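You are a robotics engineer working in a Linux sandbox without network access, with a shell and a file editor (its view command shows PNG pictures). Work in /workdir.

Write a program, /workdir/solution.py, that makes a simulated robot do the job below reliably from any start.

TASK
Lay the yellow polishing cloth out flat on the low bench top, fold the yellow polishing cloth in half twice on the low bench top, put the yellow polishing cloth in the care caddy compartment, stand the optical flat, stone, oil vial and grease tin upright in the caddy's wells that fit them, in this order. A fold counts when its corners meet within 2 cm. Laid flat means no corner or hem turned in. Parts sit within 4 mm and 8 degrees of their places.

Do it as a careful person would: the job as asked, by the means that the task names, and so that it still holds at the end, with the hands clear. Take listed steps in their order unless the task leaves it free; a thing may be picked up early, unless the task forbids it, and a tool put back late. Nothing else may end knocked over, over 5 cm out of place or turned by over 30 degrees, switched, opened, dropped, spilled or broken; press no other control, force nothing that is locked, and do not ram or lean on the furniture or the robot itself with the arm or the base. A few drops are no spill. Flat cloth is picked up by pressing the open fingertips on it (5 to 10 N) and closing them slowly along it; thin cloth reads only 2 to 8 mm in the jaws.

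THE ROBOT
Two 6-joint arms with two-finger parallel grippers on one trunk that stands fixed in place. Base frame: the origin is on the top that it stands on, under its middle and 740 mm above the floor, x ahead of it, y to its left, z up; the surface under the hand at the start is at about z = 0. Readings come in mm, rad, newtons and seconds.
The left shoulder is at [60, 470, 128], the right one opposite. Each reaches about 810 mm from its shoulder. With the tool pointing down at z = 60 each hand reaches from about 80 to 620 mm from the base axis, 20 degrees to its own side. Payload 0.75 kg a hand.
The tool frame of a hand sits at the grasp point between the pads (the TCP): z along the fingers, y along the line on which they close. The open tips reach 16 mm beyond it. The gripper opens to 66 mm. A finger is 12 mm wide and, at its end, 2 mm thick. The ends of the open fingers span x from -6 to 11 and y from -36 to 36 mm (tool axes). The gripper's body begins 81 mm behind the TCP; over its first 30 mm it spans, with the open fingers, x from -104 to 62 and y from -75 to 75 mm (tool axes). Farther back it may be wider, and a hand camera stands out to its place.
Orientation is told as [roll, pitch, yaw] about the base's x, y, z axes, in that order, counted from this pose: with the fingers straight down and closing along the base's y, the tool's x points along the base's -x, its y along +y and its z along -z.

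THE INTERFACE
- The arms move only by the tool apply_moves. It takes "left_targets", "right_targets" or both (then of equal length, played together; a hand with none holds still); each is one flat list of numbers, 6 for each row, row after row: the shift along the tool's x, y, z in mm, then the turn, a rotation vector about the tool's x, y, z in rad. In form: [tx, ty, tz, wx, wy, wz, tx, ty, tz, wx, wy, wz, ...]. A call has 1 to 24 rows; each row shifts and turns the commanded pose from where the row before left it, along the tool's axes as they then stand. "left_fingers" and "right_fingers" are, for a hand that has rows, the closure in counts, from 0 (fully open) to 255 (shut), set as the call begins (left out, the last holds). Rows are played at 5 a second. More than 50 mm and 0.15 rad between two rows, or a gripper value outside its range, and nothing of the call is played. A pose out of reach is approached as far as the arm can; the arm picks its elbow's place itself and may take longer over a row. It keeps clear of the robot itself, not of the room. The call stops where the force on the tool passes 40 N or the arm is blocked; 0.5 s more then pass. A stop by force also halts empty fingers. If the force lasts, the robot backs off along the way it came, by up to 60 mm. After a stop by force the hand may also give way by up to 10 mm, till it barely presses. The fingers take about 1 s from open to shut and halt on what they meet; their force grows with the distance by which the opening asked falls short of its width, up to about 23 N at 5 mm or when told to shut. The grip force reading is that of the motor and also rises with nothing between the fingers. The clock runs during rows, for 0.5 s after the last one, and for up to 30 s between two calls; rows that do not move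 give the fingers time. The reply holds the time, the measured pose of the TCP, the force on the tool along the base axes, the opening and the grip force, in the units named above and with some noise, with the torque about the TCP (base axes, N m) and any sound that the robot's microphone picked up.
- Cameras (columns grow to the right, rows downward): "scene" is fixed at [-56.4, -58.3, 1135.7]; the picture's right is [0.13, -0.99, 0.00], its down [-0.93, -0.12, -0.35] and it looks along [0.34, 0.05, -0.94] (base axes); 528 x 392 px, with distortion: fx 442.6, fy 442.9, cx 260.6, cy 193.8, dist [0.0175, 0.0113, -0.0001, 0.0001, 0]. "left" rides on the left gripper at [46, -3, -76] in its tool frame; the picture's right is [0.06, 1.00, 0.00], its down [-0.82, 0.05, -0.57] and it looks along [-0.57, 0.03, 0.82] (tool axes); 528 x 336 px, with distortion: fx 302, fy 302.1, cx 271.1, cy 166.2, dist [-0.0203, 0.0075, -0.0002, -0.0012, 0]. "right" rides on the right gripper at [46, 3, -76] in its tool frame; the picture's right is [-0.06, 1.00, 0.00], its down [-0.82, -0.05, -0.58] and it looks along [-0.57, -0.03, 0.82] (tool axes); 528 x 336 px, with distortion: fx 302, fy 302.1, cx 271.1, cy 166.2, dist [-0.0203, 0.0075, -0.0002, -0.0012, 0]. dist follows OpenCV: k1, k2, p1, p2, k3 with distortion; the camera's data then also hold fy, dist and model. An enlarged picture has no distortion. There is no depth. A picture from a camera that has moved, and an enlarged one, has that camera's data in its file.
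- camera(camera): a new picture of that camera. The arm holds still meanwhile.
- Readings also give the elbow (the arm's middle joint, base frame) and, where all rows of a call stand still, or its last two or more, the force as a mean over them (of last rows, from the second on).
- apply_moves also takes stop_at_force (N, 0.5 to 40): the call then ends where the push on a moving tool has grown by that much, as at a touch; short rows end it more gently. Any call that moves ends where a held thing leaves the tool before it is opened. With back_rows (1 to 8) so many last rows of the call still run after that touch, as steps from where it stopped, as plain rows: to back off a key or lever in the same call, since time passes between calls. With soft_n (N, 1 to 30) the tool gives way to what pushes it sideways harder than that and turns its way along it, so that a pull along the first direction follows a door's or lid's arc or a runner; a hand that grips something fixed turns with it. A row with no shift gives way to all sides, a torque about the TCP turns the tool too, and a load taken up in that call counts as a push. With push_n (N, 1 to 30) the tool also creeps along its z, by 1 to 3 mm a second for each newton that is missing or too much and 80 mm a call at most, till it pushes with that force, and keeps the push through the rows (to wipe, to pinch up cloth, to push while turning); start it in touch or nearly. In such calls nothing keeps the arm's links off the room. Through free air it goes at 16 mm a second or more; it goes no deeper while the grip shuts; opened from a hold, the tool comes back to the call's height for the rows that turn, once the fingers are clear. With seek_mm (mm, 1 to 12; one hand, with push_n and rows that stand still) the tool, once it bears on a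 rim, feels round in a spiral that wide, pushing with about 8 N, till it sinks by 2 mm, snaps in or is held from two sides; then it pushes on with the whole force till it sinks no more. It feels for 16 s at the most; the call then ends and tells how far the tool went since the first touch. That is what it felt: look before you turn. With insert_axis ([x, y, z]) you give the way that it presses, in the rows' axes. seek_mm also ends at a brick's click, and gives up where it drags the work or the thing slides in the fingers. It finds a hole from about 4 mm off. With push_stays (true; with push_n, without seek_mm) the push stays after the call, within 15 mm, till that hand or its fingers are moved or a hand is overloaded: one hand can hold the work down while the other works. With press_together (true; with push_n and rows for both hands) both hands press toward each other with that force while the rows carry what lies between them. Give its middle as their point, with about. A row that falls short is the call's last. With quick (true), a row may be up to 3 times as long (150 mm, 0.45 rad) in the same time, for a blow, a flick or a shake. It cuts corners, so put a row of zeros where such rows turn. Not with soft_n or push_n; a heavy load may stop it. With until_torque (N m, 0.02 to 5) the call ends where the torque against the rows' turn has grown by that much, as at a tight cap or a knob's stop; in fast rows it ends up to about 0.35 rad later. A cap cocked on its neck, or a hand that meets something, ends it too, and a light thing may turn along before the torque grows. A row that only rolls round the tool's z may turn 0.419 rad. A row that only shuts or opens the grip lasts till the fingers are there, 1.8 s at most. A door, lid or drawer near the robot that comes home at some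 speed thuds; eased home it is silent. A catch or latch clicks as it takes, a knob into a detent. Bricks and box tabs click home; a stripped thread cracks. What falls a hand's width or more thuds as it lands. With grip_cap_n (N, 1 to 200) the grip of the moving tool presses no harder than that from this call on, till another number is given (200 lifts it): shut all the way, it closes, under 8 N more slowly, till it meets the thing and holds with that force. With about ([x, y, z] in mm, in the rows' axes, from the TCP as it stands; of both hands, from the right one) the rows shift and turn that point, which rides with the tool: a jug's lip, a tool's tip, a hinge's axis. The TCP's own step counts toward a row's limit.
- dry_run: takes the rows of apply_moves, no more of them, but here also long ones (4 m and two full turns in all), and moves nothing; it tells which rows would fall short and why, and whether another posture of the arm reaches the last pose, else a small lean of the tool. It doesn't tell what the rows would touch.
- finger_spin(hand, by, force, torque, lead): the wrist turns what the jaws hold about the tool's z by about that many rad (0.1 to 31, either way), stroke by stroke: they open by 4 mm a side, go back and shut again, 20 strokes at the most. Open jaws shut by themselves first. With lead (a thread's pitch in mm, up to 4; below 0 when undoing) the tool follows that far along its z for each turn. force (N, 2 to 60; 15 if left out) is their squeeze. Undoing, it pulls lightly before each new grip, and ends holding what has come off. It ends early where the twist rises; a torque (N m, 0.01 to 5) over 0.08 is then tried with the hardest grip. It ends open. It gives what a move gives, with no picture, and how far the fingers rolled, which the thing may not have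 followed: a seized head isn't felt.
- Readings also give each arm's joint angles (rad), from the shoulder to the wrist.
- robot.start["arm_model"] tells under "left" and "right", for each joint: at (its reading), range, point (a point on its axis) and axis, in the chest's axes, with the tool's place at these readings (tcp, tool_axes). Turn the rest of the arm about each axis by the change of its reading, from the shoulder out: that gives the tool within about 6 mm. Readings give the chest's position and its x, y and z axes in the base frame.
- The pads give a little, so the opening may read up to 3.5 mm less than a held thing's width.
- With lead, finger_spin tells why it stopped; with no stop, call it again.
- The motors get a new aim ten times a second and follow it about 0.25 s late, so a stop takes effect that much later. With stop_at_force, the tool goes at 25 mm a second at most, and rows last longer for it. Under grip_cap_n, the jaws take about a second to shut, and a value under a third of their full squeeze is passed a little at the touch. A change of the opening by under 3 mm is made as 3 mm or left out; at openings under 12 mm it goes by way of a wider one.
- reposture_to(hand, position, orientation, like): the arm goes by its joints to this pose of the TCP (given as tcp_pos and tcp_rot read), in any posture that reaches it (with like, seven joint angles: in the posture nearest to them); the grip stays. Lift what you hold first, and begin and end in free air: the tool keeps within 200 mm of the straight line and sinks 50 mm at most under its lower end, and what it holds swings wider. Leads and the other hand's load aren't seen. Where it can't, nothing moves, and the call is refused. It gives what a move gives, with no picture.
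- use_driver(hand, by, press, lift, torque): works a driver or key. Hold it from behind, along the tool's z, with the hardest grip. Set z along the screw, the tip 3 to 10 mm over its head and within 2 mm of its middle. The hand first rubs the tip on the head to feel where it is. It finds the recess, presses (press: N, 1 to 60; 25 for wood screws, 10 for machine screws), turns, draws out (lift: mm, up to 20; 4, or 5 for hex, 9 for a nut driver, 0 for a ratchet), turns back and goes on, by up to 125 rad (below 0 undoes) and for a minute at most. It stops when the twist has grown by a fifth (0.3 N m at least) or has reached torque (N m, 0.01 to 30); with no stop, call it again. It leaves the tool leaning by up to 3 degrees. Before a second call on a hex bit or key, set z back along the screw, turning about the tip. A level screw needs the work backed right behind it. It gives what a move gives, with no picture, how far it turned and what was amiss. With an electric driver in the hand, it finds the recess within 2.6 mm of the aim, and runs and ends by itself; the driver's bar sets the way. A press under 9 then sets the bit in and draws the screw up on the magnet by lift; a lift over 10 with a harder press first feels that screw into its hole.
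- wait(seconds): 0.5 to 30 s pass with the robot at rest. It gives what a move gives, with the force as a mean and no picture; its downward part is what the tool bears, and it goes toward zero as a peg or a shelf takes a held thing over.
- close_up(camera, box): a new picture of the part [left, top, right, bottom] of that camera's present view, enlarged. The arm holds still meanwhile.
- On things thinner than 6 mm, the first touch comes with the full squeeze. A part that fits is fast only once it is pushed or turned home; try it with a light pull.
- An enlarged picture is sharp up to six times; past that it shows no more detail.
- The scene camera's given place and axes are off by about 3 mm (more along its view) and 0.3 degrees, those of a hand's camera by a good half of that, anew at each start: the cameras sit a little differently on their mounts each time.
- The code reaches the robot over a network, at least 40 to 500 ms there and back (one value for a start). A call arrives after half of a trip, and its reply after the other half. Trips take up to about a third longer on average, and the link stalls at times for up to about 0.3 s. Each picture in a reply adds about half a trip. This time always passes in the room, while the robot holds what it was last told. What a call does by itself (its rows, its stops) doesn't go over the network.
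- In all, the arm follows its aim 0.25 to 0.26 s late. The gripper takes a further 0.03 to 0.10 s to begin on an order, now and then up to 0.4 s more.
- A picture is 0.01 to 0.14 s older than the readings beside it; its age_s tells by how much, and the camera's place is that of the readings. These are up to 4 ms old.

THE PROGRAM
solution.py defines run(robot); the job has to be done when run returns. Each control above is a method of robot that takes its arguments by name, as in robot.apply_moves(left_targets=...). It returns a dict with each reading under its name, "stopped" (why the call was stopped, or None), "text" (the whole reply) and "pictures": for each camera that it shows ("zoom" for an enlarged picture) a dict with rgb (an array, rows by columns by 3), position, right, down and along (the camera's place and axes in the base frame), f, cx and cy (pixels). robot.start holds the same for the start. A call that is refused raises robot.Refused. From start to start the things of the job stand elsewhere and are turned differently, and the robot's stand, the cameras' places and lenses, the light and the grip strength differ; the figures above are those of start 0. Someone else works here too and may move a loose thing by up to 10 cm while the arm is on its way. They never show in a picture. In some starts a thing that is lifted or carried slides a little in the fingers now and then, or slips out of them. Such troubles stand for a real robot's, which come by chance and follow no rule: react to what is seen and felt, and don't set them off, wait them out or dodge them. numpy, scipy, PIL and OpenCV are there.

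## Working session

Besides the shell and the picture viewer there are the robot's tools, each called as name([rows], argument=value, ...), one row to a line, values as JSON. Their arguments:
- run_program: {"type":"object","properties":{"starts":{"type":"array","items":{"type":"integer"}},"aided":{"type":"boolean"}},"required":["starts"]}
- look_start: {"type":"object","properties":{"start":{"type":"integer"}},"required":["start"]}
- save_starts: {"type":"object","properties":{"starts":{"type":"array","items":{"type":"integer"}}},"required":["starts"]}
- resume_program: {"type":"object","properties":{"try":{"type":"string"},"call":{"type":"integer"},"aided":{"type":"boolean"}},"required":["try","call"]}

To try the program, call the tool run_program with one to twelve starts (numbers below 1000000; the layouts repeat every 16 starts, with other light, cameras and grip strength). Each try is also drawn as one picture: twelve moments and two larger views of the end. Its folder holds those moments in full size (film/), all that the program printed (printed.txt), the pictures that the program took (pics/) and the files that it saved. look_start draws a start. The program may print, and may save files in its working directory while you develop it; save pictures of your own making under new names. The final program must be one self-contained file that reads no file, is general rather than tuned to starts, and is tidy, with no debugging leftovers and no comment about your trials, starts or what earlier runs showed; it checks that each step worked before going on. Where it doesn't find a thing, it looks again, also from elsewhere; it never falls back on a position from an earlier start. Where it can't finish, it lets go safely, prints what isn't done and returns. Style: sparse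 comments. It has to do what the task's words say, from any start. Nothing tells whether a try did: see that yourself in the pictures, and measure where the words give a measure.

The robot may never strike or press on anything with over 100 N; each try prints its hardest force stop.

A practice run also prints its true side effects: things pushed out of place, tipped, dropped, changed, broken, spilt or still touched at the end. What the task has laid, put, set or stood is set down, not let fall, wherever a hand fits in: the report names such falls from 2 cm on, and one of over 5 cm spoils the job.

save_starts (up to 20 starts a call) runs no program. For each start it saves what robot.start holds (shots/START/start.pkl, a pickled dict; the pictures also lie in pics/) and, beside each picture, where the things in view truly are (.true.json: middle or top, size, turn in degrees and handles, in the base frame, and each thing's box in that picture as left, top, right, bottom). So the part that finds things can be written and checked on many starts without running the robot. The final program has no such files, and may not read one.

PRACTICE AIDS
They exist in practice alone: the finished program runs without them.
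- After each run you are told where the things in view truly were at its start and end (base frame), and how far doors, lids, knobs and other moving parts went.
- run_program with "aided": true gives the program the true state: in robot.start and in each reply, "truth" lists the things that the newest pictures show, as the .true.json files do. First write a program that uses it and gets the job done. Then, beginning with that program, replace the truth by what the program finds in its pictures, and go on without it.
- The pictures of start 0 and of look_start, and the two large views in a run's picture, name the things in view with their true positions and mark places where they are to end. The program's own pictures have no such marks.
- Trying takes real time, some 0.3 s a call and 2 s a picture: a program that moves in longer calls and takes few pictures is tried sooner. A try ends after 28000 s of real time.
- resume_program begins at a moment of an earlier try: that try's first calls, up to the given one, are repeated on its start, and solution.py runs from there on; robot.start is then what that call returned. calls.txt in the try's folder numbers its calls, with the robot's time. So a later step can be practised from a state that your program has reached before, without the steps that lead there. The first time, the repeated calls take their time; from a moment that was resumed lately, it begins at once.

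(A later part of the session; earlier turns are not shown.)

```bash
cd /workdir && cat src/20_see.py src/30_job.py
```

```text
# ---------------------------------------------------------------- finding things

BENCH = Grid((0, -760), (720, 640), 4.0)
CADDY_HALF = vec(115, 150)
CADDY_TOP, CADDY_FLOOR = 22.0, 5.0
TRAY_MID, TRAY_HALF = vec(0, -35), 108.4
WELLS = {"flat": (vec(-84.1, 112), 23.3), "stone": (vec(-21.3, 112), vec(10.5, 26.5)),
         "vial": (vec(30.5, 112), 15.3), "tin": (vec(88.4, 112), 19.3)}


def white_of(view):
    """The bench top's colour in this picture."""
    top = BENCH.warp(view, view.rgb)[20:140, 70:320].reshape(-1, 3).astype(float)
    top = top[top.min(1) > 40]
    top = top[np.ptp(top, axis=1) < 0.3 * top.mean(1)]
    if len(top) < 30:
        return np.full(3, 200.0)
    return np.median(top[top.mean(1) >= np.percentile(top.mean(1), 40)], axis=0)


def colours(view):
    """Masks of the colours that the things have."""
    hue, sat, val = cv2.split(cv2.cvtColor((view.rgb / view.white).astype(np.float32), cv2.COLOR_RGB2HSV))
    band = lambda lo, hi: (hue - lo) % 360 < hi - lo
    return {"yellow": band(35, 66) & (sat > 0.42) & (val > 0.16),
            "wood": band(12, 35) & (sat > 0.3) & (sat < 0.7) & (val > 0.42),
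            "green": band(95, 175) & (sat > 0.18) & (val > 0.12)}


def rectangle(mid, half):
    return np.asarray(mid, float) + np.array([[-1, -1], [1, -1], [1, 1], [-1, 1]]) * half


def circle(mid, radius, count=32):
    a = np.linspace(0, 2 * math.pi, count, endpoint=False)
    return np.asarray(mid, float) + radius * np.c_[np.cos(a), np.sin(a)]


def level(P, z=0.0):
    P = np.asarray(P, float)
    return np.concatenate([P[..., :2], np.full(P.shape[:-1] + (1,), z)], -1)


def flat_pose(x, y, yaw, z=0.0):
    return pose(vec(x, y, z), turn([0, 0, yaw]))


def yaw_of(T):
    return bearing(T[:3, 0])


def along_outline(polygon, spacing=6.0, skip=3.0):
    """Points on a counter-clockwise polygon's sides, and the sides' outward normals."""
    points, normals = [], []
    for a, b in zip(polygon, np.roll(polygon, -1, 0)):
        d, length = unit(b - a), norm(b - a)
        marks = np.linspace(skip, length - skip, max(2, int(length / spacing))) if length > 3 * skip else [length / 2]
        points += [a + d * s for s in marks]
        normals += [(d[1], -d[0])] * len(marks)
    return np.array(points), np.array(normals)


def best_match(layers, reach, yaws):
    """The level pose at which painted patterns fit top views best; layers are (top view, paint(grid, pose))."""
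    n = math.ceil(reach / BENCH.cell)
    patch = Grid(-np.full(2, n * BENCH.cell), np.full(2, (n + 0.5) * BENCH.cell), BENCH.cell)
    best = (-np.inf, None)
    for yaw in yaws:
        T = flat_pose(0, 0, yaw)
        score = sum(cv2.filter2D(top, -1, paint(patch, T).astype(np.float32), borderType=cv2.BORDER_CONSTANT)
                    for top, paint in layers)
        _, most, _, cell = cv2.minMaxLoc(score)
        if most > best[0]:
            best = (most, flat_pose(*BENCH.to_world(cell), yaw))
    return best[0] * BENCH.cell ** 2, best[1]


def edge_offsets(view, uv, normals, reach, darker=False):
    """How far (px) along each normal the strongest edge lies, and how strong it is."""
    steps = np.arange(-reach - 1, reach + 1.01, 0.5)
    path = (uv[:, None] + normals[:, None] * steps[:, None]).astype(np.float32)
    profile = np.sqrt(cv2.remap(view.rgb.astype(np.float32, copy=False), path[..., 0], path[..., 1], cv2.INTER_LINEAR))
    slope = ndimage.gaussian_filter1d(profile, 1.6, axis=1, order=1)
    strength = (np.maximum(-slope.sum(2), 0) / 1.7 if darker else np.linalg.norm(slope, axis=2))[:, 1:-1]
    steps = steps[1:-1]
    i = np.argmax(strength * np.exp(-0.5 * (steps / reach) ** 2), axis=1).clip(1, len(steps) - 2)
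    a, b, c = (strength[np.arange(len(i)), i + k] for k in (-1, 0, 1))
    inside = ((path > 1) & (path < [view.w - 2, view.h - 2])).all((1, 2))
    peak = (b >= a) & (b >= c) & inside
    return steps[i] + 0.25 * ((a - c) / np.minimum(a - 2 * b + c, -1e-6)).clip(-2, 2), b * peak


def fit_edges(views, edges, x, spread, reaches, darker=False):
    """Moves the parameters x till edges(x, view) -> (points, tangents, shifts by x) lie on the pictures' edges.

    Returns them with the share of points that found their edge."""
    start, x, share = np.array(x, float), np.array(x, float), 0.0
    for reach in reaches:
        rows, misses, total = [], [], 0
        for view in views:
            P, N, shift = edges(x, view)
            uv = view.project(P)
            keep = view.shows(uv) & ((P - view.eye) @ view.T[:3, 2] > 20)
            if keep.sum() < 4:
                continue
            P, N, shift, uv = P[keep], N[keep], shift[keep], uv[keep]
            tangent = view.project(P + N) - uv
            n = tangent[:, ::-1] * [1, -1] / np.linalg.norm(tangent, axis=1, keepdims=True).clip(1e-6)
            scale = np.median(view.K[0, 0] / ((P - view.eye) @ view.T[:3, 2]))
            offset, strength = edge_offsets(view, uv, n, max(2.0, reach * scale), darker)
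            slopes = np.stack([((view.project(P + 0.01 * shift[:, k]) - uv) * n).sum(1) / 0.01
                               for k in range(len(x))], 1)
            good = strength > 0.12
            rows.append(slopes[good] / scale)
            misses.append(offset[good] / scale)
            total += len(P)
        if not rows or sum(map(len, misses)) < 8:
            return x, 0.0
        A, y, step = np.vstack(rows), np.concatenate(misses), np.zeros(len(x))
        for _ in range(6):
            w = 4 / (1 + ((y - A @ step) / max(0.4, reach / 4)) ** 2)
            step = np.linalg.solve(A.T @ (A * w[:, None]) + np.diag(1 / np.square(spread)),
                                   A.T @ (w * y) + (start - x) / np.square(spread))
        x += step
        share = (abs(y - A @ step) < 0.8).sum() / total
    return x, share


def well_outline(name):
    mid, size = WELLS[name]
    return rectangle(mid, size) if name == "stone" else circle(mid, size, 40)


def paint_caddy(grid, T, wood):
    place = lambda polygon: apply(T, level(polygon))
    holes = grid.fill(place(rectangle(TRAY_MID, TRAY_HALF)))
    for name in WELLS:
        grid.fill(place(well_outline(name)), holes)
    top = grid.fill(place(rectangle((0, 0), CADDY_HALF))) * (1.0 - holes)
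    return 3 * top - holes if wood else holes - top


def guess_caddy(view):
    masks = colours(view)
    layers = [(BENCH.warp(view, masks[c].astype(np.float32), CADDY_TOP), lambda g, T, w=c == "wood": paint_caddy(g, T, w))
              for c in ("wood", "green")]
    score, T = best_match(layers, 195, np.radians(np.arange(0, 360, 4)))
    return T if score > 20000 else None


def fit_rims(views, T, outlines, reaches, spread=(10, 10, 0.1)):
    """Fits the caddy's pose to the rims of these hollows."""
    P, N = (np.vstack(a) for a in zip(*(along_outline(o, 4.0, 2.0) for o in outlines)))
    P, D = level(P, CADDY_TOP), np.cross(UP, level(N))

    def edges(x, view):
        M = flat_pose(*x)
        Q = apply(M, P)
        return Q, D @ M[:3, :3].T, np.stack([Q * 0 + (1, 0, 0), Q * 0 + (0, 1, 0), np.cross(UP, Q - M[:3, 3])], 1)

    x, share = fit_edges(views, edges, [*T[:2, 3], yaw_of(T)], spread, reaches, darker=True)
    return flat_pose(*x), share


def fit_caddy(views, T, reaches=(9, 6, 3, 2, 1.5)):
    return fit_rims(views, T, [rectangle(TRAY_MID, TRAY_HALF)] + [well_outline(n) for n in WELLS], reaches)


class Outline:
    """The cloth's outline on the bench."""

    def __init__(self, view, z=2.0):
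        self.view, self.grid = view, Grid((-40, -760), (740, 640), 1.0)
        yellow = self.grid.warp(view, colours(view)["yellow"].astype(np.float32), z) > 0.5
        mask = cv2.morphologyEx(yellow.astype(np.uint8), cv2.MORPH_CLOSE, disc(2))
        contours = cv2.findContours(mask, cv2.RETR_EXTERNAL, cv2.CHAIN_APPROX_NONE)[0]
        contour = max(contours, key=cv2.contourArea, default=None)
        self.area = 0.0 if contour is None else cv2.contourArea(contour)
        if self.area < 500:
            return
        self.mask = cv2.drawContours(np.zeros_like(mask), [contour], 0, 1, -1)
        P = ndimage.gaussian_filter1d(self.grid.to_world(contour[:, 0]), 1.0, axis=0, mode="wrap")
        P = np.vstack([P, P[:1]])[::1 if cv2.contourArea(P.astype(np.float32), True) > 0 else -1]
        run = np.r_[0, np.cumsum(np.linalg.norm(np.diff(P, axis=0), axis=1))]
        self.points = np.c_[tuple(np.interp(np.arange(0, run[-1]), run, P[:, k]) for k in (0, 1))]
        self.mid = self.grid.to_world(np.argwhere(self.mask).mean(0)[::-1])

    def covers(self, P):
        return self.grid.sample(self.mask, P) > 0.5

    def angles(self, near, far):
        """The inner angle at each point, between the stretches from near to far mm on either side."""
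        a, b = (np.roll(self.points, k * far, 0) - np.roll(self.points, k * near, 0) for k in (-1, 1))
        return (np.arctan2(b[:, 1], b[:, 0]) - np.arctan2(a[:, 1], a[:, 0])) % (2 * math.pi), a, b

    def lying_flat(self):
        """Where the outline casts no shade, as a hem on the bench does not and a fold does."""
        along = np.roll(self.points, -4, 0) - np.roll(self.points, 4, 0)
        out = along[:, ::-1] * [1, -1] / np.linalg.norm(along, axis=1, keepdims=True).clip(1e-6)
        grey = (self.grid.warp(self.view, self.view.rgb) / self.view.white).mean(2).astype(np.float32)
        near = np.median([self.grid.sample(grey, self.points + out * d) for d in (4, 5, 6, 7)], axis=0)
        gap = cv2.distanceTransform(1 - self.mask, cv2.DIST_L2, 3)
        bare = ((gap > 16) & (gap < 50) & (grey > 0.7)).astype(np.float32)
        bench = cv2.blur(grey * bare, (81, 81)) / (cv2.blur(bare, (81, 81)) + 1e-6)
        shade = 1 - near / self.grid.sample(bench, self.points).clip(0.5)
        return np.clip((0.14 - ndimage.median_filter(shade, 15, mode="wrap")) / 0.08, 0, 1)

    def hem(self, i, way, flat):
        """The stretch of outline that runs straight and flat from point i."""
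        order = (i + way * np.arange(min(len(self.points) // 2, 335))) % len(self.points)
        P, flat, end = self.points[order], flat[order], 30
        for k in range(30, len(P), 3):
            d = unit(P[k] - P[0])
            if abs((P[:k] - P[0]) @ [d[1], -d[0]]).max() > 5.0 + 0.025 * k:
                break
            if flat[:k].mean() > 0.6 and (flat[k - 20:k].mean() > 0.5 or k > 270):
                end = k
        return P[:end]

    def tips(self):
        """The outline's convex corners, with how much (0 to 1) each looks like one of the cloth's own."""
        close, wide = self.angles(0, 9)[0], self.angles(0, 24)[0]
        sides, a, _ = self.angles(5, 30)
        bend, flat, found = close + wide, self.lying_flat(), []
        for i in np.flatnonzero((bend == ndimage.minimum_filter1d(bend, 41, mode="wrap")) & (wide < 2.5)):
            lying = [flat[(i + way * np.arange(4, 34)) % len(flat)].mean() for way in (1, -1)]
            own = (np.clip((0.5 - abs(sides[i] - math.pi / 2)) / 0.3, 0, 1) * np.clip((0.9 - close[i] + sides[i]) / 0.4, 0, 1)
                   * (0.3 + 0.7 * lying[0]) * (0.3 + 0.7 * lying[1]))
            found.append({"at": self.points[i], "angle": sides[i], "own": own,
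                          "inward": turn([0, 0, sides[i] / 2])[:2, :2] @ unit(a[i]),
                          "hems": {way: self.hem(i, way, flat) for way in (1, -1)}})
        return found

    def quadrangle(self):
        """The corners where the outline's four sides meet, and how far the cloth stays away from each."""
        box = cv2.boxPoints(cv2.minAreaRect(self.points.astype(np.float32))).astype(float)
        lines = []
        for a, b in zip(box, np.roll(box, -1, 0)):
            d, length = unit(b - a), norm(b - a)
            s, off = (self.points - a) @ d, abs((self.points - a) @ [d[1], -d[0]])
            side = self.points[(s > 0.15 * length) & (s < 0.85 * length) & (off < 30)]
            line = cv2.fitLine(side.astype(np.float32), cv2.DIST_HUBER, 1.0, 0.01, 0.001).ravel() if len(side) > 20 else (*d, *a)
            lines.append(np.cross([line[2], line[3], 1.0], [line[2] + line[0], line[3] + line[1], 1.0]))
        meet = np.cross(np.roll(lines, 1, 0), lines)
        corners = meet[:, :2] / np.where(abs(meet[:, 2:]) > 0.1, meet[:, 2:], 0.1)
        return corners, np.linalg.norm(self.points - corners[:, None], axis=2).min(1)

    def hold_near(self, tip, toward, span):
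        """Where fingers span mm apart, closing across the direction toward, find cloth near this tip."""
        side, offsets = vec(-toward[1], toward[0]), np.arange(-90.0, 91.0)
        for inset in range(14, 62, 2):
            line = tip + inset * toward + offsets[:, None] * side
            room = ndimage.minimum_filter1d(self.covers(line).astype(np.uint8), int(span) + 4) > 0
            room &= abs(offsets) < span / 2 + 14
            if room.any():
                return line[room][np.argmin(abs(offsets[room]))]
        return tip + 40 * toward


def low_rays(view, near):
    """Rays to the lowest tips of the hanging cloth, the lowest first; near is a point about under it."""
    mask = cv2.morphologyEx(colours(view)["yellow"].astype(np.uint8), cv2.MORPH_OPEN, disc(1))
    contours = cv2.findContours(mask, cv2.RETR_EXTERNAL, cv2.CHAIN_APPROX_NONE)[0]
    uv = max(contours, key=cv2.contourArea, default=np.zeros((0, 1, 2)))[:, 0].astype(float)
    if len(uv) < 120:
        return []
    rays, ahead = view.rays(ndimage.gaussian_filter1d(uv, 1.5, axis=0, mode="wrap")), unit(at(near - view.eye, 0))
    P = view.eye + rays * ((near - view.eye) @ ahead / (rays @ ahead))[:, None]
    z = P[:, 2]
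    low = np.flatnonzero((z == ndimage.minimum_filter1d(z, 41, mode="wrap")) & (z < z.min() + 45))
    return [(view.eye, P[i]) for i in low[np.argsort(z[low])]]


def crossing(a, b):
    """Where two rays, each given by two points, pass closest, and by how much they miss."""
    u, v = unit(a[1] - a[0]), unit(b[1] - b[0])
    s, t = np.linalg.lstsq(np.c_[u, -v], b[0] - a[0], rcond=None)[0]
    p, q = a[0] + s * u, b[0] + t * v
    return (p + q) / 2, norm(p - q)


# ---------------------------------------------------------------- the bench and the caddy

MAP = Grid((-80, -800), (720, 640), 2.0)
BODY = np.array([[x, y, z] for x in np.linspace(-104, 62, 7) for y in np.linspace(-75, 75, 7) for z in (-81, -111)])

SURVEY = {"left": [(400, 170, -0.2, (0, 0)), (260, 60, -1.6, (0.1, -0.3)), (200, 120, -0.4, (-0.2, 0.1)),
                   (420, 150, -2.2, (0, 0)), (330, 230, -1.0, (0, 0)), (300, 40, 0.5, (0, -0.2))],
          "right": [(190, -110, 1.6, (0, 0)), (270, 50, 0.3, (0.1, 0.4)), (290, -30, 2.2, (0.3, 0.1)),
                    (400, -90, 1.2, (0, 0)), (300, -380, -0.4, (0, 0)), (330, 0, 1.0, (0.2, 0.3))]}


def hand_points(T, opening):
    """Points on the fingers and the gripper's body."""
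    depth = np.array([0, 8, 16, 28, 45, 70.0])
    fingers = [[x + 0.12 * d * np.sign(x), s * (opening / 2 + t * (2 + 0.42 * d)), FINGER_END[2] - d]
               for d in depth for x in (-6, 11) for s in (-1, 1) for t in (0, 1)]
    return apply(T, fingers), apply(T, BODY)


def clearance(heights, T, opening, most=20.0):
    """About how far the fingers and the gripper's body stay from the things on a height map."""
    P = np.vstack(hand_points(T, opening))
    for gap in np.arange(0.0, most, 3.0):
        cells = MAP.to_cell(P[:, None, :2] + circle((0, 0), gap, 8)).round().astype(int)
        tops = heights[cells[..., 1].clip(0, MAP.shape[0] - 1), cells[..., 0].clip(0, MAP.shape[1] - 1)]
        if ((tops > 0) & (tops + gap > P[:, 2:])).any():
            return gap - 1.5
    return most


def hands_apart(A, B):
    """The gap between the bodies of two grippers."""
    gaps = []
    for D in (inv(A) @ B, inv(B) @ A):
        P = apply(D, BODY)
        gaps.append(np.linalg.norm(P - np.clip(P, (-104, -75, -200), (62, 75, -81)), axis=1).min())
    return min(gaps)


def ease(arm, poses):
    """How comfortably the arm takes all these poses; below 0 it may not."""
    margin = min(arm.margin(T) for T in poses)
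    return min(margin, 0.05 + 0.2 * margin, 0.11)


class Bench:
    def __init__(self, rig):
        self.rig = rig
        self.caddy, self.board, self.parts = None, None, {}

    def overview(self):
        self.rig.park()
        self.rig.scene = self.rig.picture("scene")
        return self.rig.scene

    def calibrate(self):
        """Maps the bench's grain, and learns from it how each arm's readings err."""
        rig = self.rig
        rig.white = self.overview().white
        rig.speckles = Speckles(rig.tiles((60, -470), (620, 540)), Grid((0, -560), (680, 600)))
        for hand in HANDS:
            sighted, fixes = False, 0
            for x, y, yaw, lean in SURVEY[hand]:
                rig.travel({hand: pose(vec(x, y, 130), pointing_down(yaw, lean))}, fingers={hand: FULL_OPEN})
                sighted = sighted or rig.sight_fingers(hand)
                fixes += rig.look(hand).fixed
                log(hand, sighted, fixes, rig.mount_error[hand])
                if fixes >= 3 and sighted:
                    break
            if not fixes:
                raise Failed("the %s hand's camera finds no bearings on the bench" % hand)
            rig.park(hand)

    def find_caddy(self):
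        rig = self.rig
        guess = guess_caddy(self.overview())
        if guess is not None:
            T, share = fit_caddy([rig.zoom(apply(guess, level(rectangle((0, 0), CADDY_HALF + 15), CADDY_TOP)))], guess)
            log("caddy", T[:2, 3], math.degrees(yaw_of(T)), share)
            if share > 0.35:
                self.caddy = T
                return T
        raise Failed("the caddy is not to be seen")

    def heights(self, without=None):
        """A map of how high things stand on the bench."""
        things = [(circle((0, 0), 55), 900.0)]
        for arm in self.rig.arm.values():
            things += [(circle(arm.shoulder[:2], 122), 20.0), (circle(arm.shoulder[:2], 80), 190.0)]
        for T, half, top in ((self.board, BOARD_HALF[:2], 2 * BOARD_HALF[2]), (self.caddy, CADDY_HALF, CADDY_TOP)):
            if T is not None:
                things.append((apply(T, level(rectangle((0, 0), half))), top))
        for name, T in self.parts.items():
            if name != without:
                P = apply(T, hull_of(name))
                things.append((cv2.convexHull(P[:, :2].astype(np.float32))[:, 0], P[:, 2].max()))
        return np.max([MAP.fill(polygon) * np.float32(top) for polygon, top in things], axis=0)

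    def room(self, without=None):
        """A map of how far each place is from things, and from the end of the work area."""
        P = MAP.points()
        free = (self.heights(without) == 0) & (P[..., 0] < 590) & (P[..., 1] < 530)
        return cv2.distanceTransform(free.astype(np.uint8), cv2.DIST_L2, 5) * MAP.cell

    def spot(self, name, views):
        """Roughly places a part from the one picture that shows it best."""
        P = BENCH.points()
        allowed = (P[..., 0] < 680) & (P[..., 1] < 600) & (np.linalg.norm(P, axis=2) > 70)
        for arm in self.rig.arm.values():
            allowed &= np.linalg.norm(P - arm.shoulder[:2], axis=2) > 120
        for spot, view in spots_of(name, views, allowed):
            T, quality = fit_part(name, [view], spot)
            log("  spot", name, T[:3, 3], round(quality, 2))
            if quality > 0.55:
                self.parts[name] = T
                return spot, view
        return None

    def survey(self):
        """Finds the board and the parts about it."""
        guess = guess_board(self.overview())
        mid = vec(260, 340) if guess is None else guess[:2, 3]
        views = self.rig.tiles(mid - (160, 220), mid + (160, 200))
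        self.board = None if guess is None else fit_board(views, guess)[0]
        for name in PARTS:
            self.spot(name, views)

    def hitches(self):
        """Stretches of wall that the fingers can grip, as (middle, outward bearing, thickness) in the caddy's frame."""
        wall = CADDY_HALF[0] - TRAY_HALF
        for s in np.arange(-84.0, 85.0, 12.0):
            yield vec(s, wall / 2 - CADDY_HALF[1]), -math.pi / 2, wall
            for side in (-1, 1):
                yield vec(side * (CADDY_HALF[0] - wall / 2), TRAY_MID[1] + s), math.pi / 2 * (1 - side), wall
        for mid, size in WELLS.values():
            rim = mid[1] + np.max(size)
            yield vec(mid[0], (rim + CADDY_HALF[1]) / 2), math.pi / 2, CADDY_HALF[1] - rim

    def plan_tow(self, start, goal):
        way, best = unit(goal[:2, 3] - start[:2, 3]), (-np.inf,)
        for mid, outward, wall in self.hitches():
            pull = unit(start[:2, :2] @ mid) @ way
            if abs(pull) < 0.9:
                continue
            for hand, side, lean in ((h, s, k) for h in HANDS for s in (-1, 1) for k in np.arange(-0.6, 0.61, 0.15)):
                grip = tip_pose(at(mid, CADDY_TOP - 10), leaning(outward + side * math.pi / 2, lean))
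                poses = [start @ grip, shifted(start @ grip, 50 * UP), goal @ grip, shifted(goal @ grip, 50 * UP)]
                comfort = ease(self.rig.arm[hand], poses)
                score = 5 * comfort - math.acos(abs(pull)) + 0.3 * (pull > 0) - 0.2 * abs(lean)
                if comfort > 0 and score > best[0]:
                    best = (score, hand, grip, wall)
        return best[1:]

    def slide_caddy(self, goal, within=12.0):
        rig = self.rig
        for _ in range(5):
            start = self.caddy
            if norm(goal[:2, 3] - start[:2, 3]) < within:
                return
            for share in (1.0, 0.75, 0.5, 0.25):
                end = between(start, goal, share)
                plan = self.plan_tow(start, end)
                if plan:
                    break
            else:
                break
            hand, grip, wall = plan
            opening = wall + 16
            rig.travel({hand: shifted(start @ grip, 55 * UP)}, fingers={hand: FULL_OPEN})
            view = rig.look(hand)
            seen, share = fit_caddy([view], start, (5, 3, 2))
            log("tow", hand, grip[:3, 3], seen[:2, 3] - start[:2, 3], share)
            if share > 0.3 and norm(seen[:2, 3] - start[:2, 3]) < 8:
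                T = start @ grip
                rig.lower({hand: T}, (30, 17, 0), fingers={hand: opening})
                rig.grip({hand: 0}, 3)
                log("  grip", rig.width(hand), wall, rig.where(hand)[:3, 3] - T[:3, 3])
                if abs(rig.width(hand) - wall) < 5:
                    stop = rig.follow({hand: [end @ grip]}, 16)
                    log("  towed", stop, rig.where(hand)[:3, 3] - (end @ grip)[:3, 3], rig.force(hand), rig.width(hand))
                    rig.follow({hand: [end @ grip]}, 16)
                rig.grip({hand: opening}, 3)
                rig.follow({hand: [shifted(rig.where(hand), 50 * UP)]}, 20)
            self.find_caddy()
        if norm(goal[:2, 3] - self.caddy[:2, 3]) > 3 * within:
            raise Failed("the caddy could not be slid")
```

```bash
cd /workdir && cat src/40_cloth.py exp/dbg.py exp/e42.py
```

```text
# ---------------------------------------------------------------- the cloth

SIDE = 313.0
PINCH = 48.0
INSET = 14.0
FOLD_X = 234.0
HANG = vec(340, 0, 580)
LAY = [(0, 345), (10, 305), (70, 262), (250, 70), (315, 22), (307, 4)]
# The second fold swings one end of the strip about its middle: bearing and rise in degrees, and slack.
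ROLL = [(10, 6, 2), (25, 10, 5), (45, 13, 8), (67, 15, 8), (90, 18, 8), (105, 22, 7), (120, 27, 5), (135, 31, 3),
        (150, 32, 1), (163, 31, 0), (170, 22, 0), (176, 12, 0), (180, 0, 0)]


def sides_of(corners):
    return np.linalg.norm(corners - np.roll(corners, -1, 0), axis=1)


class Hold:
    """A place on a hem: u runs along the hem toward the other hold, v into the cloth."""

    def __init__(self, place, u, inside, skip=0.0):
        self.u, self.v = u, vec(-u[1], u[0]) * inside
        self.place = place + skip * u

    def spot(self, slant, margin):
        """Where to pinch a ridge that runs at this angle to the hem."""
        c, s, half = abs(math.cos(slant)), abs(math.sin(slant)), PINCH / 2
        return (self.place + self.u * (margin + max(INSET, half * s + 6 * c + 3))
                + self.v * (margin + max(INSET, half * c + 6 * s + 3)))


class Cloth:
    def __init__(self, bench):
        self.bench, self.rig = bench, bench.rig
        self.outline, self.random = None, np.random.default_rng(0)
        taken = (bench.heights() > 0) & (MAP.points()[..., 0] > 150) & (MAP.points()[..., 1] > 60)
        taken &= MAP.fill(apply(bench.caddy, level(rectangle((0, 0), CADDY_HALF + 5)))) == 0
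        self.limit = float(np.clip(MAP.points()[taken][:, 1].min(initial=230), 85, 230))
        self.y, self.margin = min(self.limit - 195, -45), 0.0

    def look(self, z=2.0):
        rough = Outline(self.bench.overview())
        if rough.area < 5000:
            raise Failed("the cloth is not to be seen")
        self.outline = Outline(self.rig.zoom(np.vstack([level(rough.points + d, h) for d in (-35, 35) for h in (0, 10)])), z)
        return self.outline

    def pinch(self, goals, opening=PINCH, push=7, heights=(20, 8)):
        rig = self.rig
        rig.travel({h: shifted(T, 50 * UP) for h, T in goals.items()}, 140, fingers={h: opening for h in goals})
        # Pressing makes the soft arm creep away from its shoulder.
        rig.lower({h: shifted(T, 2.5 * unit(at(rig.arm[h].shoulder - T[:3, 3], 0))) for h, T in goals.items()}, heights)
        rig.play({h: [None] * 7 for h in goals}, push_n=push)
        rig.grip({h: 0 for h in goals}, 6, push_n=push)
        log("  pinch", [(h, tip_of(rig.where(h)) - tip_of(T), rig.width(h)) for h, T in goals.items()])
        self.ease_off(goals)
        self.margin = 0.0 if self.holds(goals) else (self.margin + 4) % 16
        return self.holds(goals)

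    def ease_off(self, hands):
        """Lifts the hands off the bench, into which they are still aimed after a push."""
        rig = self.rig
        for _ in range(2):
            if min(tip_of(rig.where(h))[2] for h in hands) < 8:
                rig.follow({h: [shifted(rig.where(h), 26 * UP)] for h in hands}, 13)

    def holds(self, hands):
        return all(self.rig.width(h) > 0.7 for h in hands)

    def let_go(self, hands, opening=36, away=(0, 0, 0)):
        rig = self.rig
        self.rig.grip({h: opening for h in hands}, 3)
        ways = {h: [stretch_to(rig.arm[h], tip_of(rig.where(h)) + z * UP + np.multiply(away, z / 70), rig.where(h)[:3, :3])
                    for z in (25, 70)] for h in hands}
        rig.follow(ways, 20)

    def put_down(self, hands):
        """Lowers whatever the hands hold where they are, and lets go."""
        rig = self.rig
        floor = self.bench.heights()
        goals = {}
        for h in hands:
            tip = tip_of(rig.where(h))
            z = ndimage.maximum_filter(floor, 41)[tuple(MAP.to_cell(tip)[::-1].astype(int))] + 20
            goals[h] = [stretch_to(rig.arm[h], at(tip, min(z, tip[2])), leaning(bearing(-rig.where(h)[:3, 0]), 0))]
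        rig.follow(goals, 25)
        self.let_go(hands)

    # ------------------------------------------------------------ bringing the corners out

    def lift_way(self, hand, T):
        """Poses that lift the cloth clear of the bench and let it hang over the middle."""
        arm, start = self.rig.arm[hand], tip_of(T)
        twist, out = wrap(bearing(-T[:3, 0]) - bearing(start - arm.shoulder)), at(start - arm.shoulder, 0)
        top = at(arm.shoulder + unit(out) * np.clip(norm(out), 330, 540), 520)
        stations = np.array([[*at(start, 40), twist], [*at(start, 200), 0.6 * twist], [*top, 0], [*HANG, 0]])
        marks = [a + (b - a) * s for a, b in zip(stations, stations[1:]) for s in (0, 0.25, 0.5, 0.75)] + [stations[-1]]
        return [stretch_to(arm, m[:3], pointing_down(bearing(m[:3] - arm.shoulder) + m[3])) for m in marks]

    def lift(self, tips):
        """Hangs the cloth from one hand, taking it near a tip of its outline."""
        heights, options = self.bench.heights(), []
        for tip in tips:
            spot = self.outline.hold_near(tip["at"], tip["inward"], PINCH + 2 * self.margin)
            worth = tip["own"] - tip["angle"] + 1.5 * self.random.random()
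            for hand, off, flip, lean in itertools.product(HANDS, (-0.6, 0, 0.6), (0, math.pi), np.arange(-0.6, 0.61, 0.2)):
                arm, T = self.rig.arm[hand], tip_pose(at(spot, 0), leaning(bearing(tip["inward"]) + off + flip, lean))
                comfort = ease(arm, [T, shifted(T, 50 * UP)])
                if comfort > 0 and clearance(heights, T, PINCH) > 8:
                    options.append((worth + 4 * comfort - abs(lean) - 0.4 * abs(off) - 0.15 * abs(arm.inverse(T)[0][5]), hand, T))
        for _, hand, T in sorted(options, key=lambda option: -option[0])[:30]:
            way = self.lift_way(hand, T)
            if ease(self.rig.arm[hand], way) > 0:
                log(" lift", hand, tip_of(T))
                if self.pinch({hand: T}) and not self.rig.follow({hand: way}, 30) and self.holds([hand]):
                    return hand
                return self.put_down([hand])
        raise Failed("the cloth is out of reach")

    def catch(self, hand):
        """Takes the hanging cloth's lowest tip, which is one of its corners."""
        rig, inward = self.rig, -np.sign(self.rig.arm[hand].shoulder[1])
        near, rays = at(HANG, 270), []
        for place, yaw, back in ((70, 78, 190), (118, 112, 160)):
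            T = tip_pose(near - back * heading(inward * math.radians(place)), leaning(inward * math.radians(yaw), 1.0))
            T = stretch_to(rig.arm[hand], tip_of(T), T[:3, :3], 590)
            rig.travel({hand: T}, 100, fingers={hand: FULL_OPEN})
            view = rig.look(hand, learn=False)
            rays.append(low_rays(view, near))
            dbg_low(view, rays[-1])
            near = at(near, np.clip(rays[-1][0][1][2], 160, 380)) if rays[-1] else near
        tips = [(p[2] + 2 * miss, p) for p, miss in itertools.starmap(crossing, itertools.product(*rays))
                if miss < 16 and norm((p - HANG)[:2]) < 150]
        log("  catch", [crossing(*r) for r in itertools.product(*rays)])
        if not tips:
            return False
        tip = min(tips, key=lambda t: t[0])[1]
        for yaw in inward * np.radians((105, 95, 115, 85, 125)):
            way = [tip_pose(tip + 20 * UP + s * heading(yaw), leaning(yaw, 1.45)) for s in (-90, 20)]
            if ease(rig.arm[hand], way) > 0:
                rig.follow({hand: way[:1]}, 30)
                rig.follow({hand: way[1:]}, 16)
                dbg_low(rig.look(hand, learn=False), [(0, tip)])
                rig.grip({hand: 0}, 6)
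                log("  caught", rig.width(hand), tip_of(rig.where(hand)) - tip)
                return self.holds([hand])
        return False

    def draw_out(self):
        """Lays the cloth, which hangs between the hands, on the bench with its flaps trailing."""
        rig = self.rig
        gap = norm(tip_of(rig.where("left")) - tip_of(rig.where("right"))) - 12
        y, ways = min(self.y, self.limit - 55 - gap / 2), {}
        for hand, side in zip(HANDS, (1, -1)):
            arm, now = rig.arm[hand], rig.where(hand)
            way = [stretch_to(arm, vec(x, y + side * gap / 2, z), pointing_down(-side * 1.2))
                   for x, z in ((480, 340), (580, 300), (500, 255), (420, 205), (350, 135), (290, 60), (250, 14))]
            ways[hand] = [between(now, way[0], s) for s in (0.25, 0.5, 0.75)] + way
        log("  draw", gap, y, [round(ease(rig.arm[h], ways[h]), 2) for h in HANDS])
        if rig.follow(ways, 22):
            return self.put_down(HANDS)
        self.let_go(HANDS)

    def shake_out(self, tips):
        hand = self.lift(tips)
        if hand is None:
            return
        for _ in range(2):
            if self.catch(other(hand)):
                return self.draw_out()
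        self.rig.park(other(hand))
        arm = self.rig.arm[hand]
        self.rig.follow({hand: [stretch_to(arm, vec(x, self.y, z), pointing_down(bearing(HANG - arm.shoulder)))
                                for x, z in ((480, 420), (400, 220), (280, 30))]}, 25)
        self.let_go([hand])

    # ------------------------------------------------------------ two hands

    def hauls(self, grips, stations, slants=None):
        """Poses of both hands through stations (x, y, z, bearing from right to left, gap), from where they pinch."""
        tips = [tip_of(grips[h]) for h in HANDS]
        first = vec(*(tips[0] + tips[1])[:2] / 2, 30, bearing(tips[0] - tips[1]), norm(tips[0] - tips[1]))
        stations = [first + (0, 0, 60, 0, 0)] + [vec(*s) for s in stations]
        marks = [(first, 0.0)] + [(a + (b - a) * s, min(1.0, max(0.0, k - 1 + s)))
                                  for k, (a, b) in enumerate(zip([first] + stations, stations)) for s in (0.25, 0.5, 0.75, 1.0)]
        ways = {}
        for hand, side in zip(HANDS, (0.5, -0.5)):
            T, slant = grips[hand], (slants or {}).get(hand, 0.0)
            yaw, lean = bearing(-T[:3, 0]), math.asin(T[2, 0] * -1)
            ways[hand] = [stretch_to(self.rig.arm[hand], m[:3] + side * m[4] * heading(m[3]),
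                                     leaning(yaw + m[3] - first[3] + slant * s, lean * (1 - s))) for m, s in marks]
        return ways

    def spread_plan(self, holds, span):
        """Pinches at two holds, and the way on which the cloth is lifted, stretched and drawn out on the bench."""
        heights, best = self.bench.heights(), (-np.inf,)
        for pair in (holds, holds[::-1]):
            line = bearing(pair[0].place - pair[1].place)
            swing = wrap(math.pi / 2 - line)
            if abs(swing) > 2.0:
                continue
            options = []
            for hand, hold in zip(HANDS, pair):
                arm, found = self.rig.arm[hand], []
                for slant, flip, lean in itertools.product(np.radians((0, 30, -30, 60, -60, 90)), (0, math.pi),
                                                           np.arange(-0.7, 0.71, 0.175)):
                    T = tip_pose(at(hold.spot(slant, self.margin), 0), leaning(bearing(hold.u) + slant + flip, lean))
                    comfort = ease(arm, [T, shifted(T, 50 * UP)])
                    if comfort > 0 and clearance(heights, T, PINCH) > 8:
                        found.append((4 * comfort - 0.6 * abs(lean) - 0.7 * abs(slant) - 0.08 * abs(arm.inverse(T)[0][5]),
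                                      T, (hold.spot(slant, self.margin) - hold.place) @ hold.u))
                options.append(sorted(found, key=lambda option: -option[0])[:14])
            pairs = sorted(itertools.product(*options), key=lambda p: -p[0][0] - p[1][0])
            for left, right in [p for p in pairs if hands_apart(p[0][1], p[1][1]) > 14][:30]:
                score = left[0] + right[0] - 0.15 * abs(swing)
                if score <= best[0]:
                    break
                grips = {"left": left[1], "right": right[1]}
                now = tip_of(left[1]) - tip_of(right[1])
                end = bearing(now) + wrap(math.pi / 2 - bearing(now))
                slants = {h: wrap(bearing(now * s) - bearing(hold.u)) for h, hold, s in zip(HANDS, pair, (-1, 1))}
                gap = max(span - left[2] - right[2], norm(now) - 10)
                way = -np.sign(np.cross(at(pair[0].u, 0), at(pair[0].v, 0))[2])
                x = 350 - 205 * way
                ways = self.hauls(grips, [(x + 90 * way, self.y, 240, end, norm(now))]
                                  + [(x + s * way, self.y, z, end, gap) for s, z in LAY], slants)
                if (all(ease(self.rig.arm[h], ways[h]) > 0 for h in HANDS)
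                        and min(map(hands_apart, *ways.values())) > 10):
                    best = (score, grips, ways, way)
        return best[1:]

    def spread(self, grips, ways, way):
        rig = self.rig
        if not self.pinch(grips) or rig.follow({h: w[1:13] for h, w in ways.items()}, 25) or not self.holds(HANDS):
            return self.put_down(HANDS)
        st(rig, "hung")
        if rig.follow({h: w[13:-4] for h, w in ways.items()}, 25):
            return self.put_down(HANDS)
        st(rig, "down")
        rig.follow({h: w[-1:] for h, w in ways.items()}, 8)
        rig.play({h: [None] * 4 for h in HANDS}, push_n=6)
        stroke = {h: [shifted(rig.where(h), (s * way, 0, 0)) for s in (0, 0, 3, 7, 12, 17, 22, 28, 34, 40)] for h in HANDS}
        rig.play(stroke, {h: 58 for h in HANDS}, push_n=6)
        self.ease_off(HANDS)
        self.let_go(HANDS, 58)

    def spreads(self, tips):
        """Pairs of holds on one hem, with the hem's length between them, the most promising first."""
        def hold(tip, way):
            hem = tip["hems"][way]
            return Hold(tip["at"], unit(hem[:70][-1] - hem[0]), way)

        options = []
        for a, way in itertools.product(tips, (1, -1)):
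            hem, start = a["hems"][way], hold(a, way)
            length, back = norm(hem[-1] - hem[0]), unit(hem[-70:][0] - hem[-1])
            if length > 150:
                ends = [b for b in tips if norm(b["at"] - hem[-1]) < 25 and norm(b["at"] - a["at"]) > SIDE - 25]
                end = Hold(ends[0]["at"], back, -way) if ends else Hold(hem[-1], back, -way, 8.0)
                worth = length / 100 + 2 * a["own"] + sum(0.5 + 2 * b["own"] for b in ends[:1])
                options.append((worth, [start, end], SIDE if ends else norm(end.place - start.place)))
            for b in tips:
                gap = b["at"] - a["at"]
                if way > 0 and min(a["own"], b["own"]) > 0.35 and 110 < norm(gap) < SIDE + 12:
                    end = hold(b, -1)
                    facing = min(start.u @ unit(gap), -end.u @ unit(gap))
                    if facing > 0.2:
                        options.append((norm(gap) / 200 + facing + 2 * (a["own"] + b["own"]), [start, end], SIDE))
        options = [(worth + 0.4 * self.random.random(), *rest) for worth, *rest in options]
        return sorted((o for o in options if o[0] > 2.4), key=lambda option: -option[0])

    def step(self):
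        tips = self.outline.tips()
        for worth, holds, span in self.spreads(tips)[:5]:
            plan = self.spread_plan(holds, span)
            log(" pair", round(worth, 1), holds[0].place, holds[1].place, round(span), bool(plan))
            if plan:
                return self.spread(*plan)
        self.shake_out(tips)

    # ------------------------------------------------------------ folding

    def fold(self, corners):
        rig, arm = self.rig, self.rig.arm["right"]
        order = corners[np.argsort(corners[:, 0])]
        near, far = (level(pair[np.argsort(-pair[:, 1])]) for pair in (order[:2], order[2:]))
        ends = (near + far) / 2 + 9 * unit((far - near).sum(0))
        u = unit(ends[1] - ends[0])
        grips = {h: tip_pose(p + s * INSET * u, leaning(bearing(-s * u), 0)) for h, p, s in zip(HANDS, ends, (1, -1))}
        gap, y = norm(ends[1] - ends[0]) - 2 * INSET, self.y
        ways = self.hauls(grips, [(ends[:, 0].mean(), y, 170, math.pi / 2, gap)]
                          + [(FOLD_X + x, y, z, math.pi / 2, gap) for x, z in ((175, 170), (175, 150), (50, 40), (0, 13))])
        if (not self.pinch(grips) or rig.follow({h: w[1:13] for h, w in ways.items()}, 16) or st(rig, "hung")
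                or rig.follow({h: w[13:] for h, w in ways.items()}, 16) or not self.holds(HANDS)):
            return self.put_down(HANDS)
        st(rig, "laid")
        self.let_go(["left"], away=(-12, 0, 0))
        rig.park("left")
        st(rig, "left")
        dbg_zoom(rig, "strip", (300, y), 200)
        mid = vec(FOLD_X, y + 1, 12)
        radius, way = norm((tip_of(rig.where("right")) - mid)[:2]), []
        for a, rise, slack in ROLL:
            a, rise = math.radians(a) - math.pi / 2, math.radians(rise)
            tip = mid + (radius - slack) * (math.cos(rise) * heading(a) + math.sin(rise) * UP)
            way.append(stretch_to(arm, tip, leaning(a, 0)))
        if rig.follow({"right": way}, 15):
            return self.put_down(["right"])
        rig.follow({"right": way[-1:]}, 10)
        st(rig, "rolled")
        self.let_go(["right"], 26)

    def stow(self, corners):
        """Tows the folded cloth by its closed corner, low over the caddy's wall and into the compartment."""
        rig, arm, caddy = self.rig, self.rig.arm["right"], self.bench.caddy
        closed = min(self.outline.tips(), key=lambda t: t["at"].sum())["at"]
        d = unit(at(self.outline.mid - closed, 0))
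        start, mid = at(closed, 0) + 17 * d, apply(caddy, level(TRAY_MID))
        way = max((caddy[:3, :3] @ heading(a) for a in np.radians((45, 135, 225, 315))), key=lambda w: w @ unit(mid - start))
        yaw, twist = bearing(d), wrap(bearing(-way) - bearing(d))
        back, entry, end = start - 30 * d, mid - 190 * way, mid + 94 * way
        stations = [(at(start - 10 * d, 30), 0, -0.15), (at(back, 65), 0, -0.3)]
        stations += [(at(back + (entry - back) * s, 65), s, -0.3) for s in (0.25, 0.5, 0.75, 1.0)]
        stations += [(at(end - 60 * way, 65), 1, -0.3), (at(end - 20 * way, 25), 1, -0.15), (at(end, 8), 1, 0)]
        poses = [stretch_to(arm, p, leaning(yaw + twist * s, lean)) for p, s, lean in stations]
        if (not self.pinch({"right": tip_pose(start, leaning(yaw, 0))}, 56, 3, (26, 14, 6))
                or st(rig, "shut") or rig.follow({"right": poses[:2]}, 14) or rig.follow({"right": poses[2:7]}, 19)
                or st(rig, "over") or rig.follow({"right": poses[7:]}, 12)):
            return self.put_down(["right"])
        self.let_go(["right"], 50)
import pickle, time
np.set_printoptions(precision=1, suppress=True, linewidth=200)
_log = open('log.txt', 'a')
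def log(*a):
    print(*a, file=_log, flush=True)
def truth(rig):
    return {t['name'].split()[-1]: t for t in rig.state.get('truth', [])}
def dump(name, obj):
    pickle.dump(obj, open(name + '.pkl', 'wb'))
def save(name, view):
    cv2.imwrite(name + '.png', (view.rgb if hasattr(view, 'rgb') else view)[..., ::-1])
def corners(rig):
    return np.array(truth(rig)['cloth']['own_corners'])
def box(c, a, b=None, zs=(0,)):
    b = a if b is None else b
    return np.array([[c[0] + i * a, c[1] + j * b, z] for i in (-1, 1) for j in (-1, 1) for z in zs])
def show(cloth, name):
    rig = cloth.rig; sh = cloth.outline
    g = Grid(sh.mid - 240, sh.mid + 240, 1.0)
    im = g.warp(sh.view, sh.view.rgb, 2)
    for t in sh.tips():
        c = tuple(g.to_cell(t['at']).astype(int).tolist()); cv2.circle(im, c, 5, (255, 0, 0), 1)
    if truth(rig):
        C = corners(rig)
        for k, c in enumerate(C): cv2.drawMarker(im, tuple(g.to_cell(c).astype(int).tolist()), (0, 0, 255), cv2.MARKER_CROSS, 9, 2)
        log(name, C.astype(int).tolist(), 'sides', np.linalg.norm(C - np.roll(C, -1, 0), axis=1), truth(rig)['cloth']['lies_open'], 'top', truth(rig)['cloth']['top_z'])
    log(name, 'area', round(sh.area), 't', rig.state['time_s'], 'call', rig.calls)
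    save(name, im[::-1, ::-1])
    dump(name, (sh.view.__dict__, rig.white, truth(rig)))
_call = Rig.call
def _counted(self, name, **a):
    self.calls = getattr(self, 'calls', 0) + 1
    r = _call(self, name, **a)
    if r.get('stopped'): log('    STOP', self.calls, r['stopped'], [self.width(h) for h in HANDS])
    return r
Rig.call = _counted
def true_left_limit(rig):
    T = truth(rig); b = T['board']
    ys = [apply(flat_pose(*b['centre'][:2], math.radians(b['yaw'])), level(rectangle((0, 0), vec(130, 40))))[:, 1].min()]
    ys += [T[n]['centre'][1] - 38 for n in ('flat', 'stone', 'vial', 'tin') if n in T]
    return min(170, min(ys) - 15)
_play = Rig.play
def _checked(self, paths, fingers=None, **o):
    s = _play(self, paths, fingers, **o)
    for h, p in paths.items():
        if p[-1] is not None and not s and norm(p[-1][:3, 3] - self.where(h)[:3, 3]) > 30:
            log('SHORT', h, p[-1][:3, 3], self.where(h)[:3, 3], 'call', self.calls, [l for l in self.state['text'].split('\n') if not l.startswith(('left', 'right', 'chest', 'time', 'truth'))][:3])
    return s
Rig.play = _checked
def variant():
    L=eval(open('/workdir/exp/var.txt').read())
    if isinstance(L,dict): return L
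    k=int(open('/workdir/exp/count.txt').read()); open('/workdir/exp/count.txt','w').write(str(k+1))
    V={**L[0],**L[k%len(L)]}; log(V); return V
def rect(cloth,name):
    sh=cloth.look(); show(cloth,name)
    r=cv2.minAreaRect(sh.points.astype(np.float32)); log('rect',np.r_[r[0],r[1],r[2]]); return r
def st(rig,name):
    rig.picture('scene'); log('  ',name,corners(rig).astype(int).tolist(),[rig.width(h) for h in HANDS],[tip_of(rig.where(h)).round().astype(int).tolist() for h in HANDS])

def dump_cal(rig):
    dump('cal', ((rig.speckles.map.astype(np.float16), rig.speckles.known), {h: (rig.arm[h].fit, rig.arm[h].doubt) for h in HANDS}, rig.scene.__dict__, rig.mount_error))
def restore(rig, run):
    c = pickle.load(open('/workdir/runs/%s/cal.pkl' % run, 'rb')); (m, k), fits, scene = c[:3]
    rig.speckles = Speckles([], Grid((0, -560), (680, 600))); rig.speckles.map, rig.speckles.known = m.astype(np.float32), k
    for h in HANDS: rig.arm[h].fit, rig.arm[h].doubt = fits[h]
    rig.scene.__dict__.update(scene); rig.white = rig.scene.white = white_of(rig.scene)
    if len(c) > 3: rig.mount_error = c[3]
    else:
        for h,x in (('left',vec(1.0,2.0,0.4)),('right',vec(-0.3,-0.6,-0.6))):
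            rig.mount_error[h]=x; rig.arm[h].fit[12:15]+=x/1.5

_n = [0]
def dbg_low(view, rays):
    im = view.rgb.copy()
    for r in rays: cv2.circle(im, tuple(view.project(r[1]).astype(int).tolist()), 5, (255, 0, 0), 1)
    _n[0] += 1; save('low%02d' % _n[0], im[::-1, ::-1])

def dbg_zoom(rig, name, mid, half):
    v = rig.zoom(level(vec(*mid) + rectangle((0, 0), half))); save(name, v); dump(name, (v.__dict__, rig.white, truth(rig)))
def aside(bench, cloth):
    T = bench.caddy
    top = apply(T, level(rectangle((0, 0), CADDY_HALF)))[:, 1].max() - T[1, 3]
    return flat_pose(np.clip(T[0, 3], 380, 410), min(T[1, 3], cloth.limit - 500 - top), yaw_of(T))

def run(robot):
    rig = Rig(robot); bench = Bench(rig)
    try:
        bench.calibrate(); dump_cal(rig)
        home = bench.find_caddy()
        bench.survey()
        cloth = Cloth(bench)
        log('y', cloth.y, 'home', home[:3, 3], yaw_of(home), 'parts', {n: T[:3, 3] for n, T in bench.parts.items()})
        bench.slide_caddy(aside(bench, cloth))
        dump('bench', (home, bench.caddy, bench.board, bench.parts, cloth.y))
        strokes = 0
        for k in range(6):
            sh = cloth.look(); show(cloth, 'c%02d' % k)
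            corners, gaps = sh.quadrangle(); sides = sides_of(corners)
            log('   quad', sides, gaps)
            if sides.min() > 304 and gaps.max() < 8.5 and sides.max() < 325:
                break
            cloth.step()
        else:
            print('not flat'); return
        cloth.fold(corners)
        sh = cloth.look(4); show(cloth, 'f')
        corners, gaps = sh.quadrangle(); log('   quad', sides_of(corners), gaps)
        bench.find_caddy()
        cloth.stow(corners)
        sh = cloth.look(9); show(cloth, 's')
        corners, gaps = sh.quadrangle(); log('   quad', sides_of(corners), gaps, 'in caddy', apply(inv(bench.caddy), level(corners))[:, :2] - TRAY_MID)
        print('done', k, rig.state['time_s'])
    except Failed as e:
        log('FAILED', e); print('FAILED', e)
```

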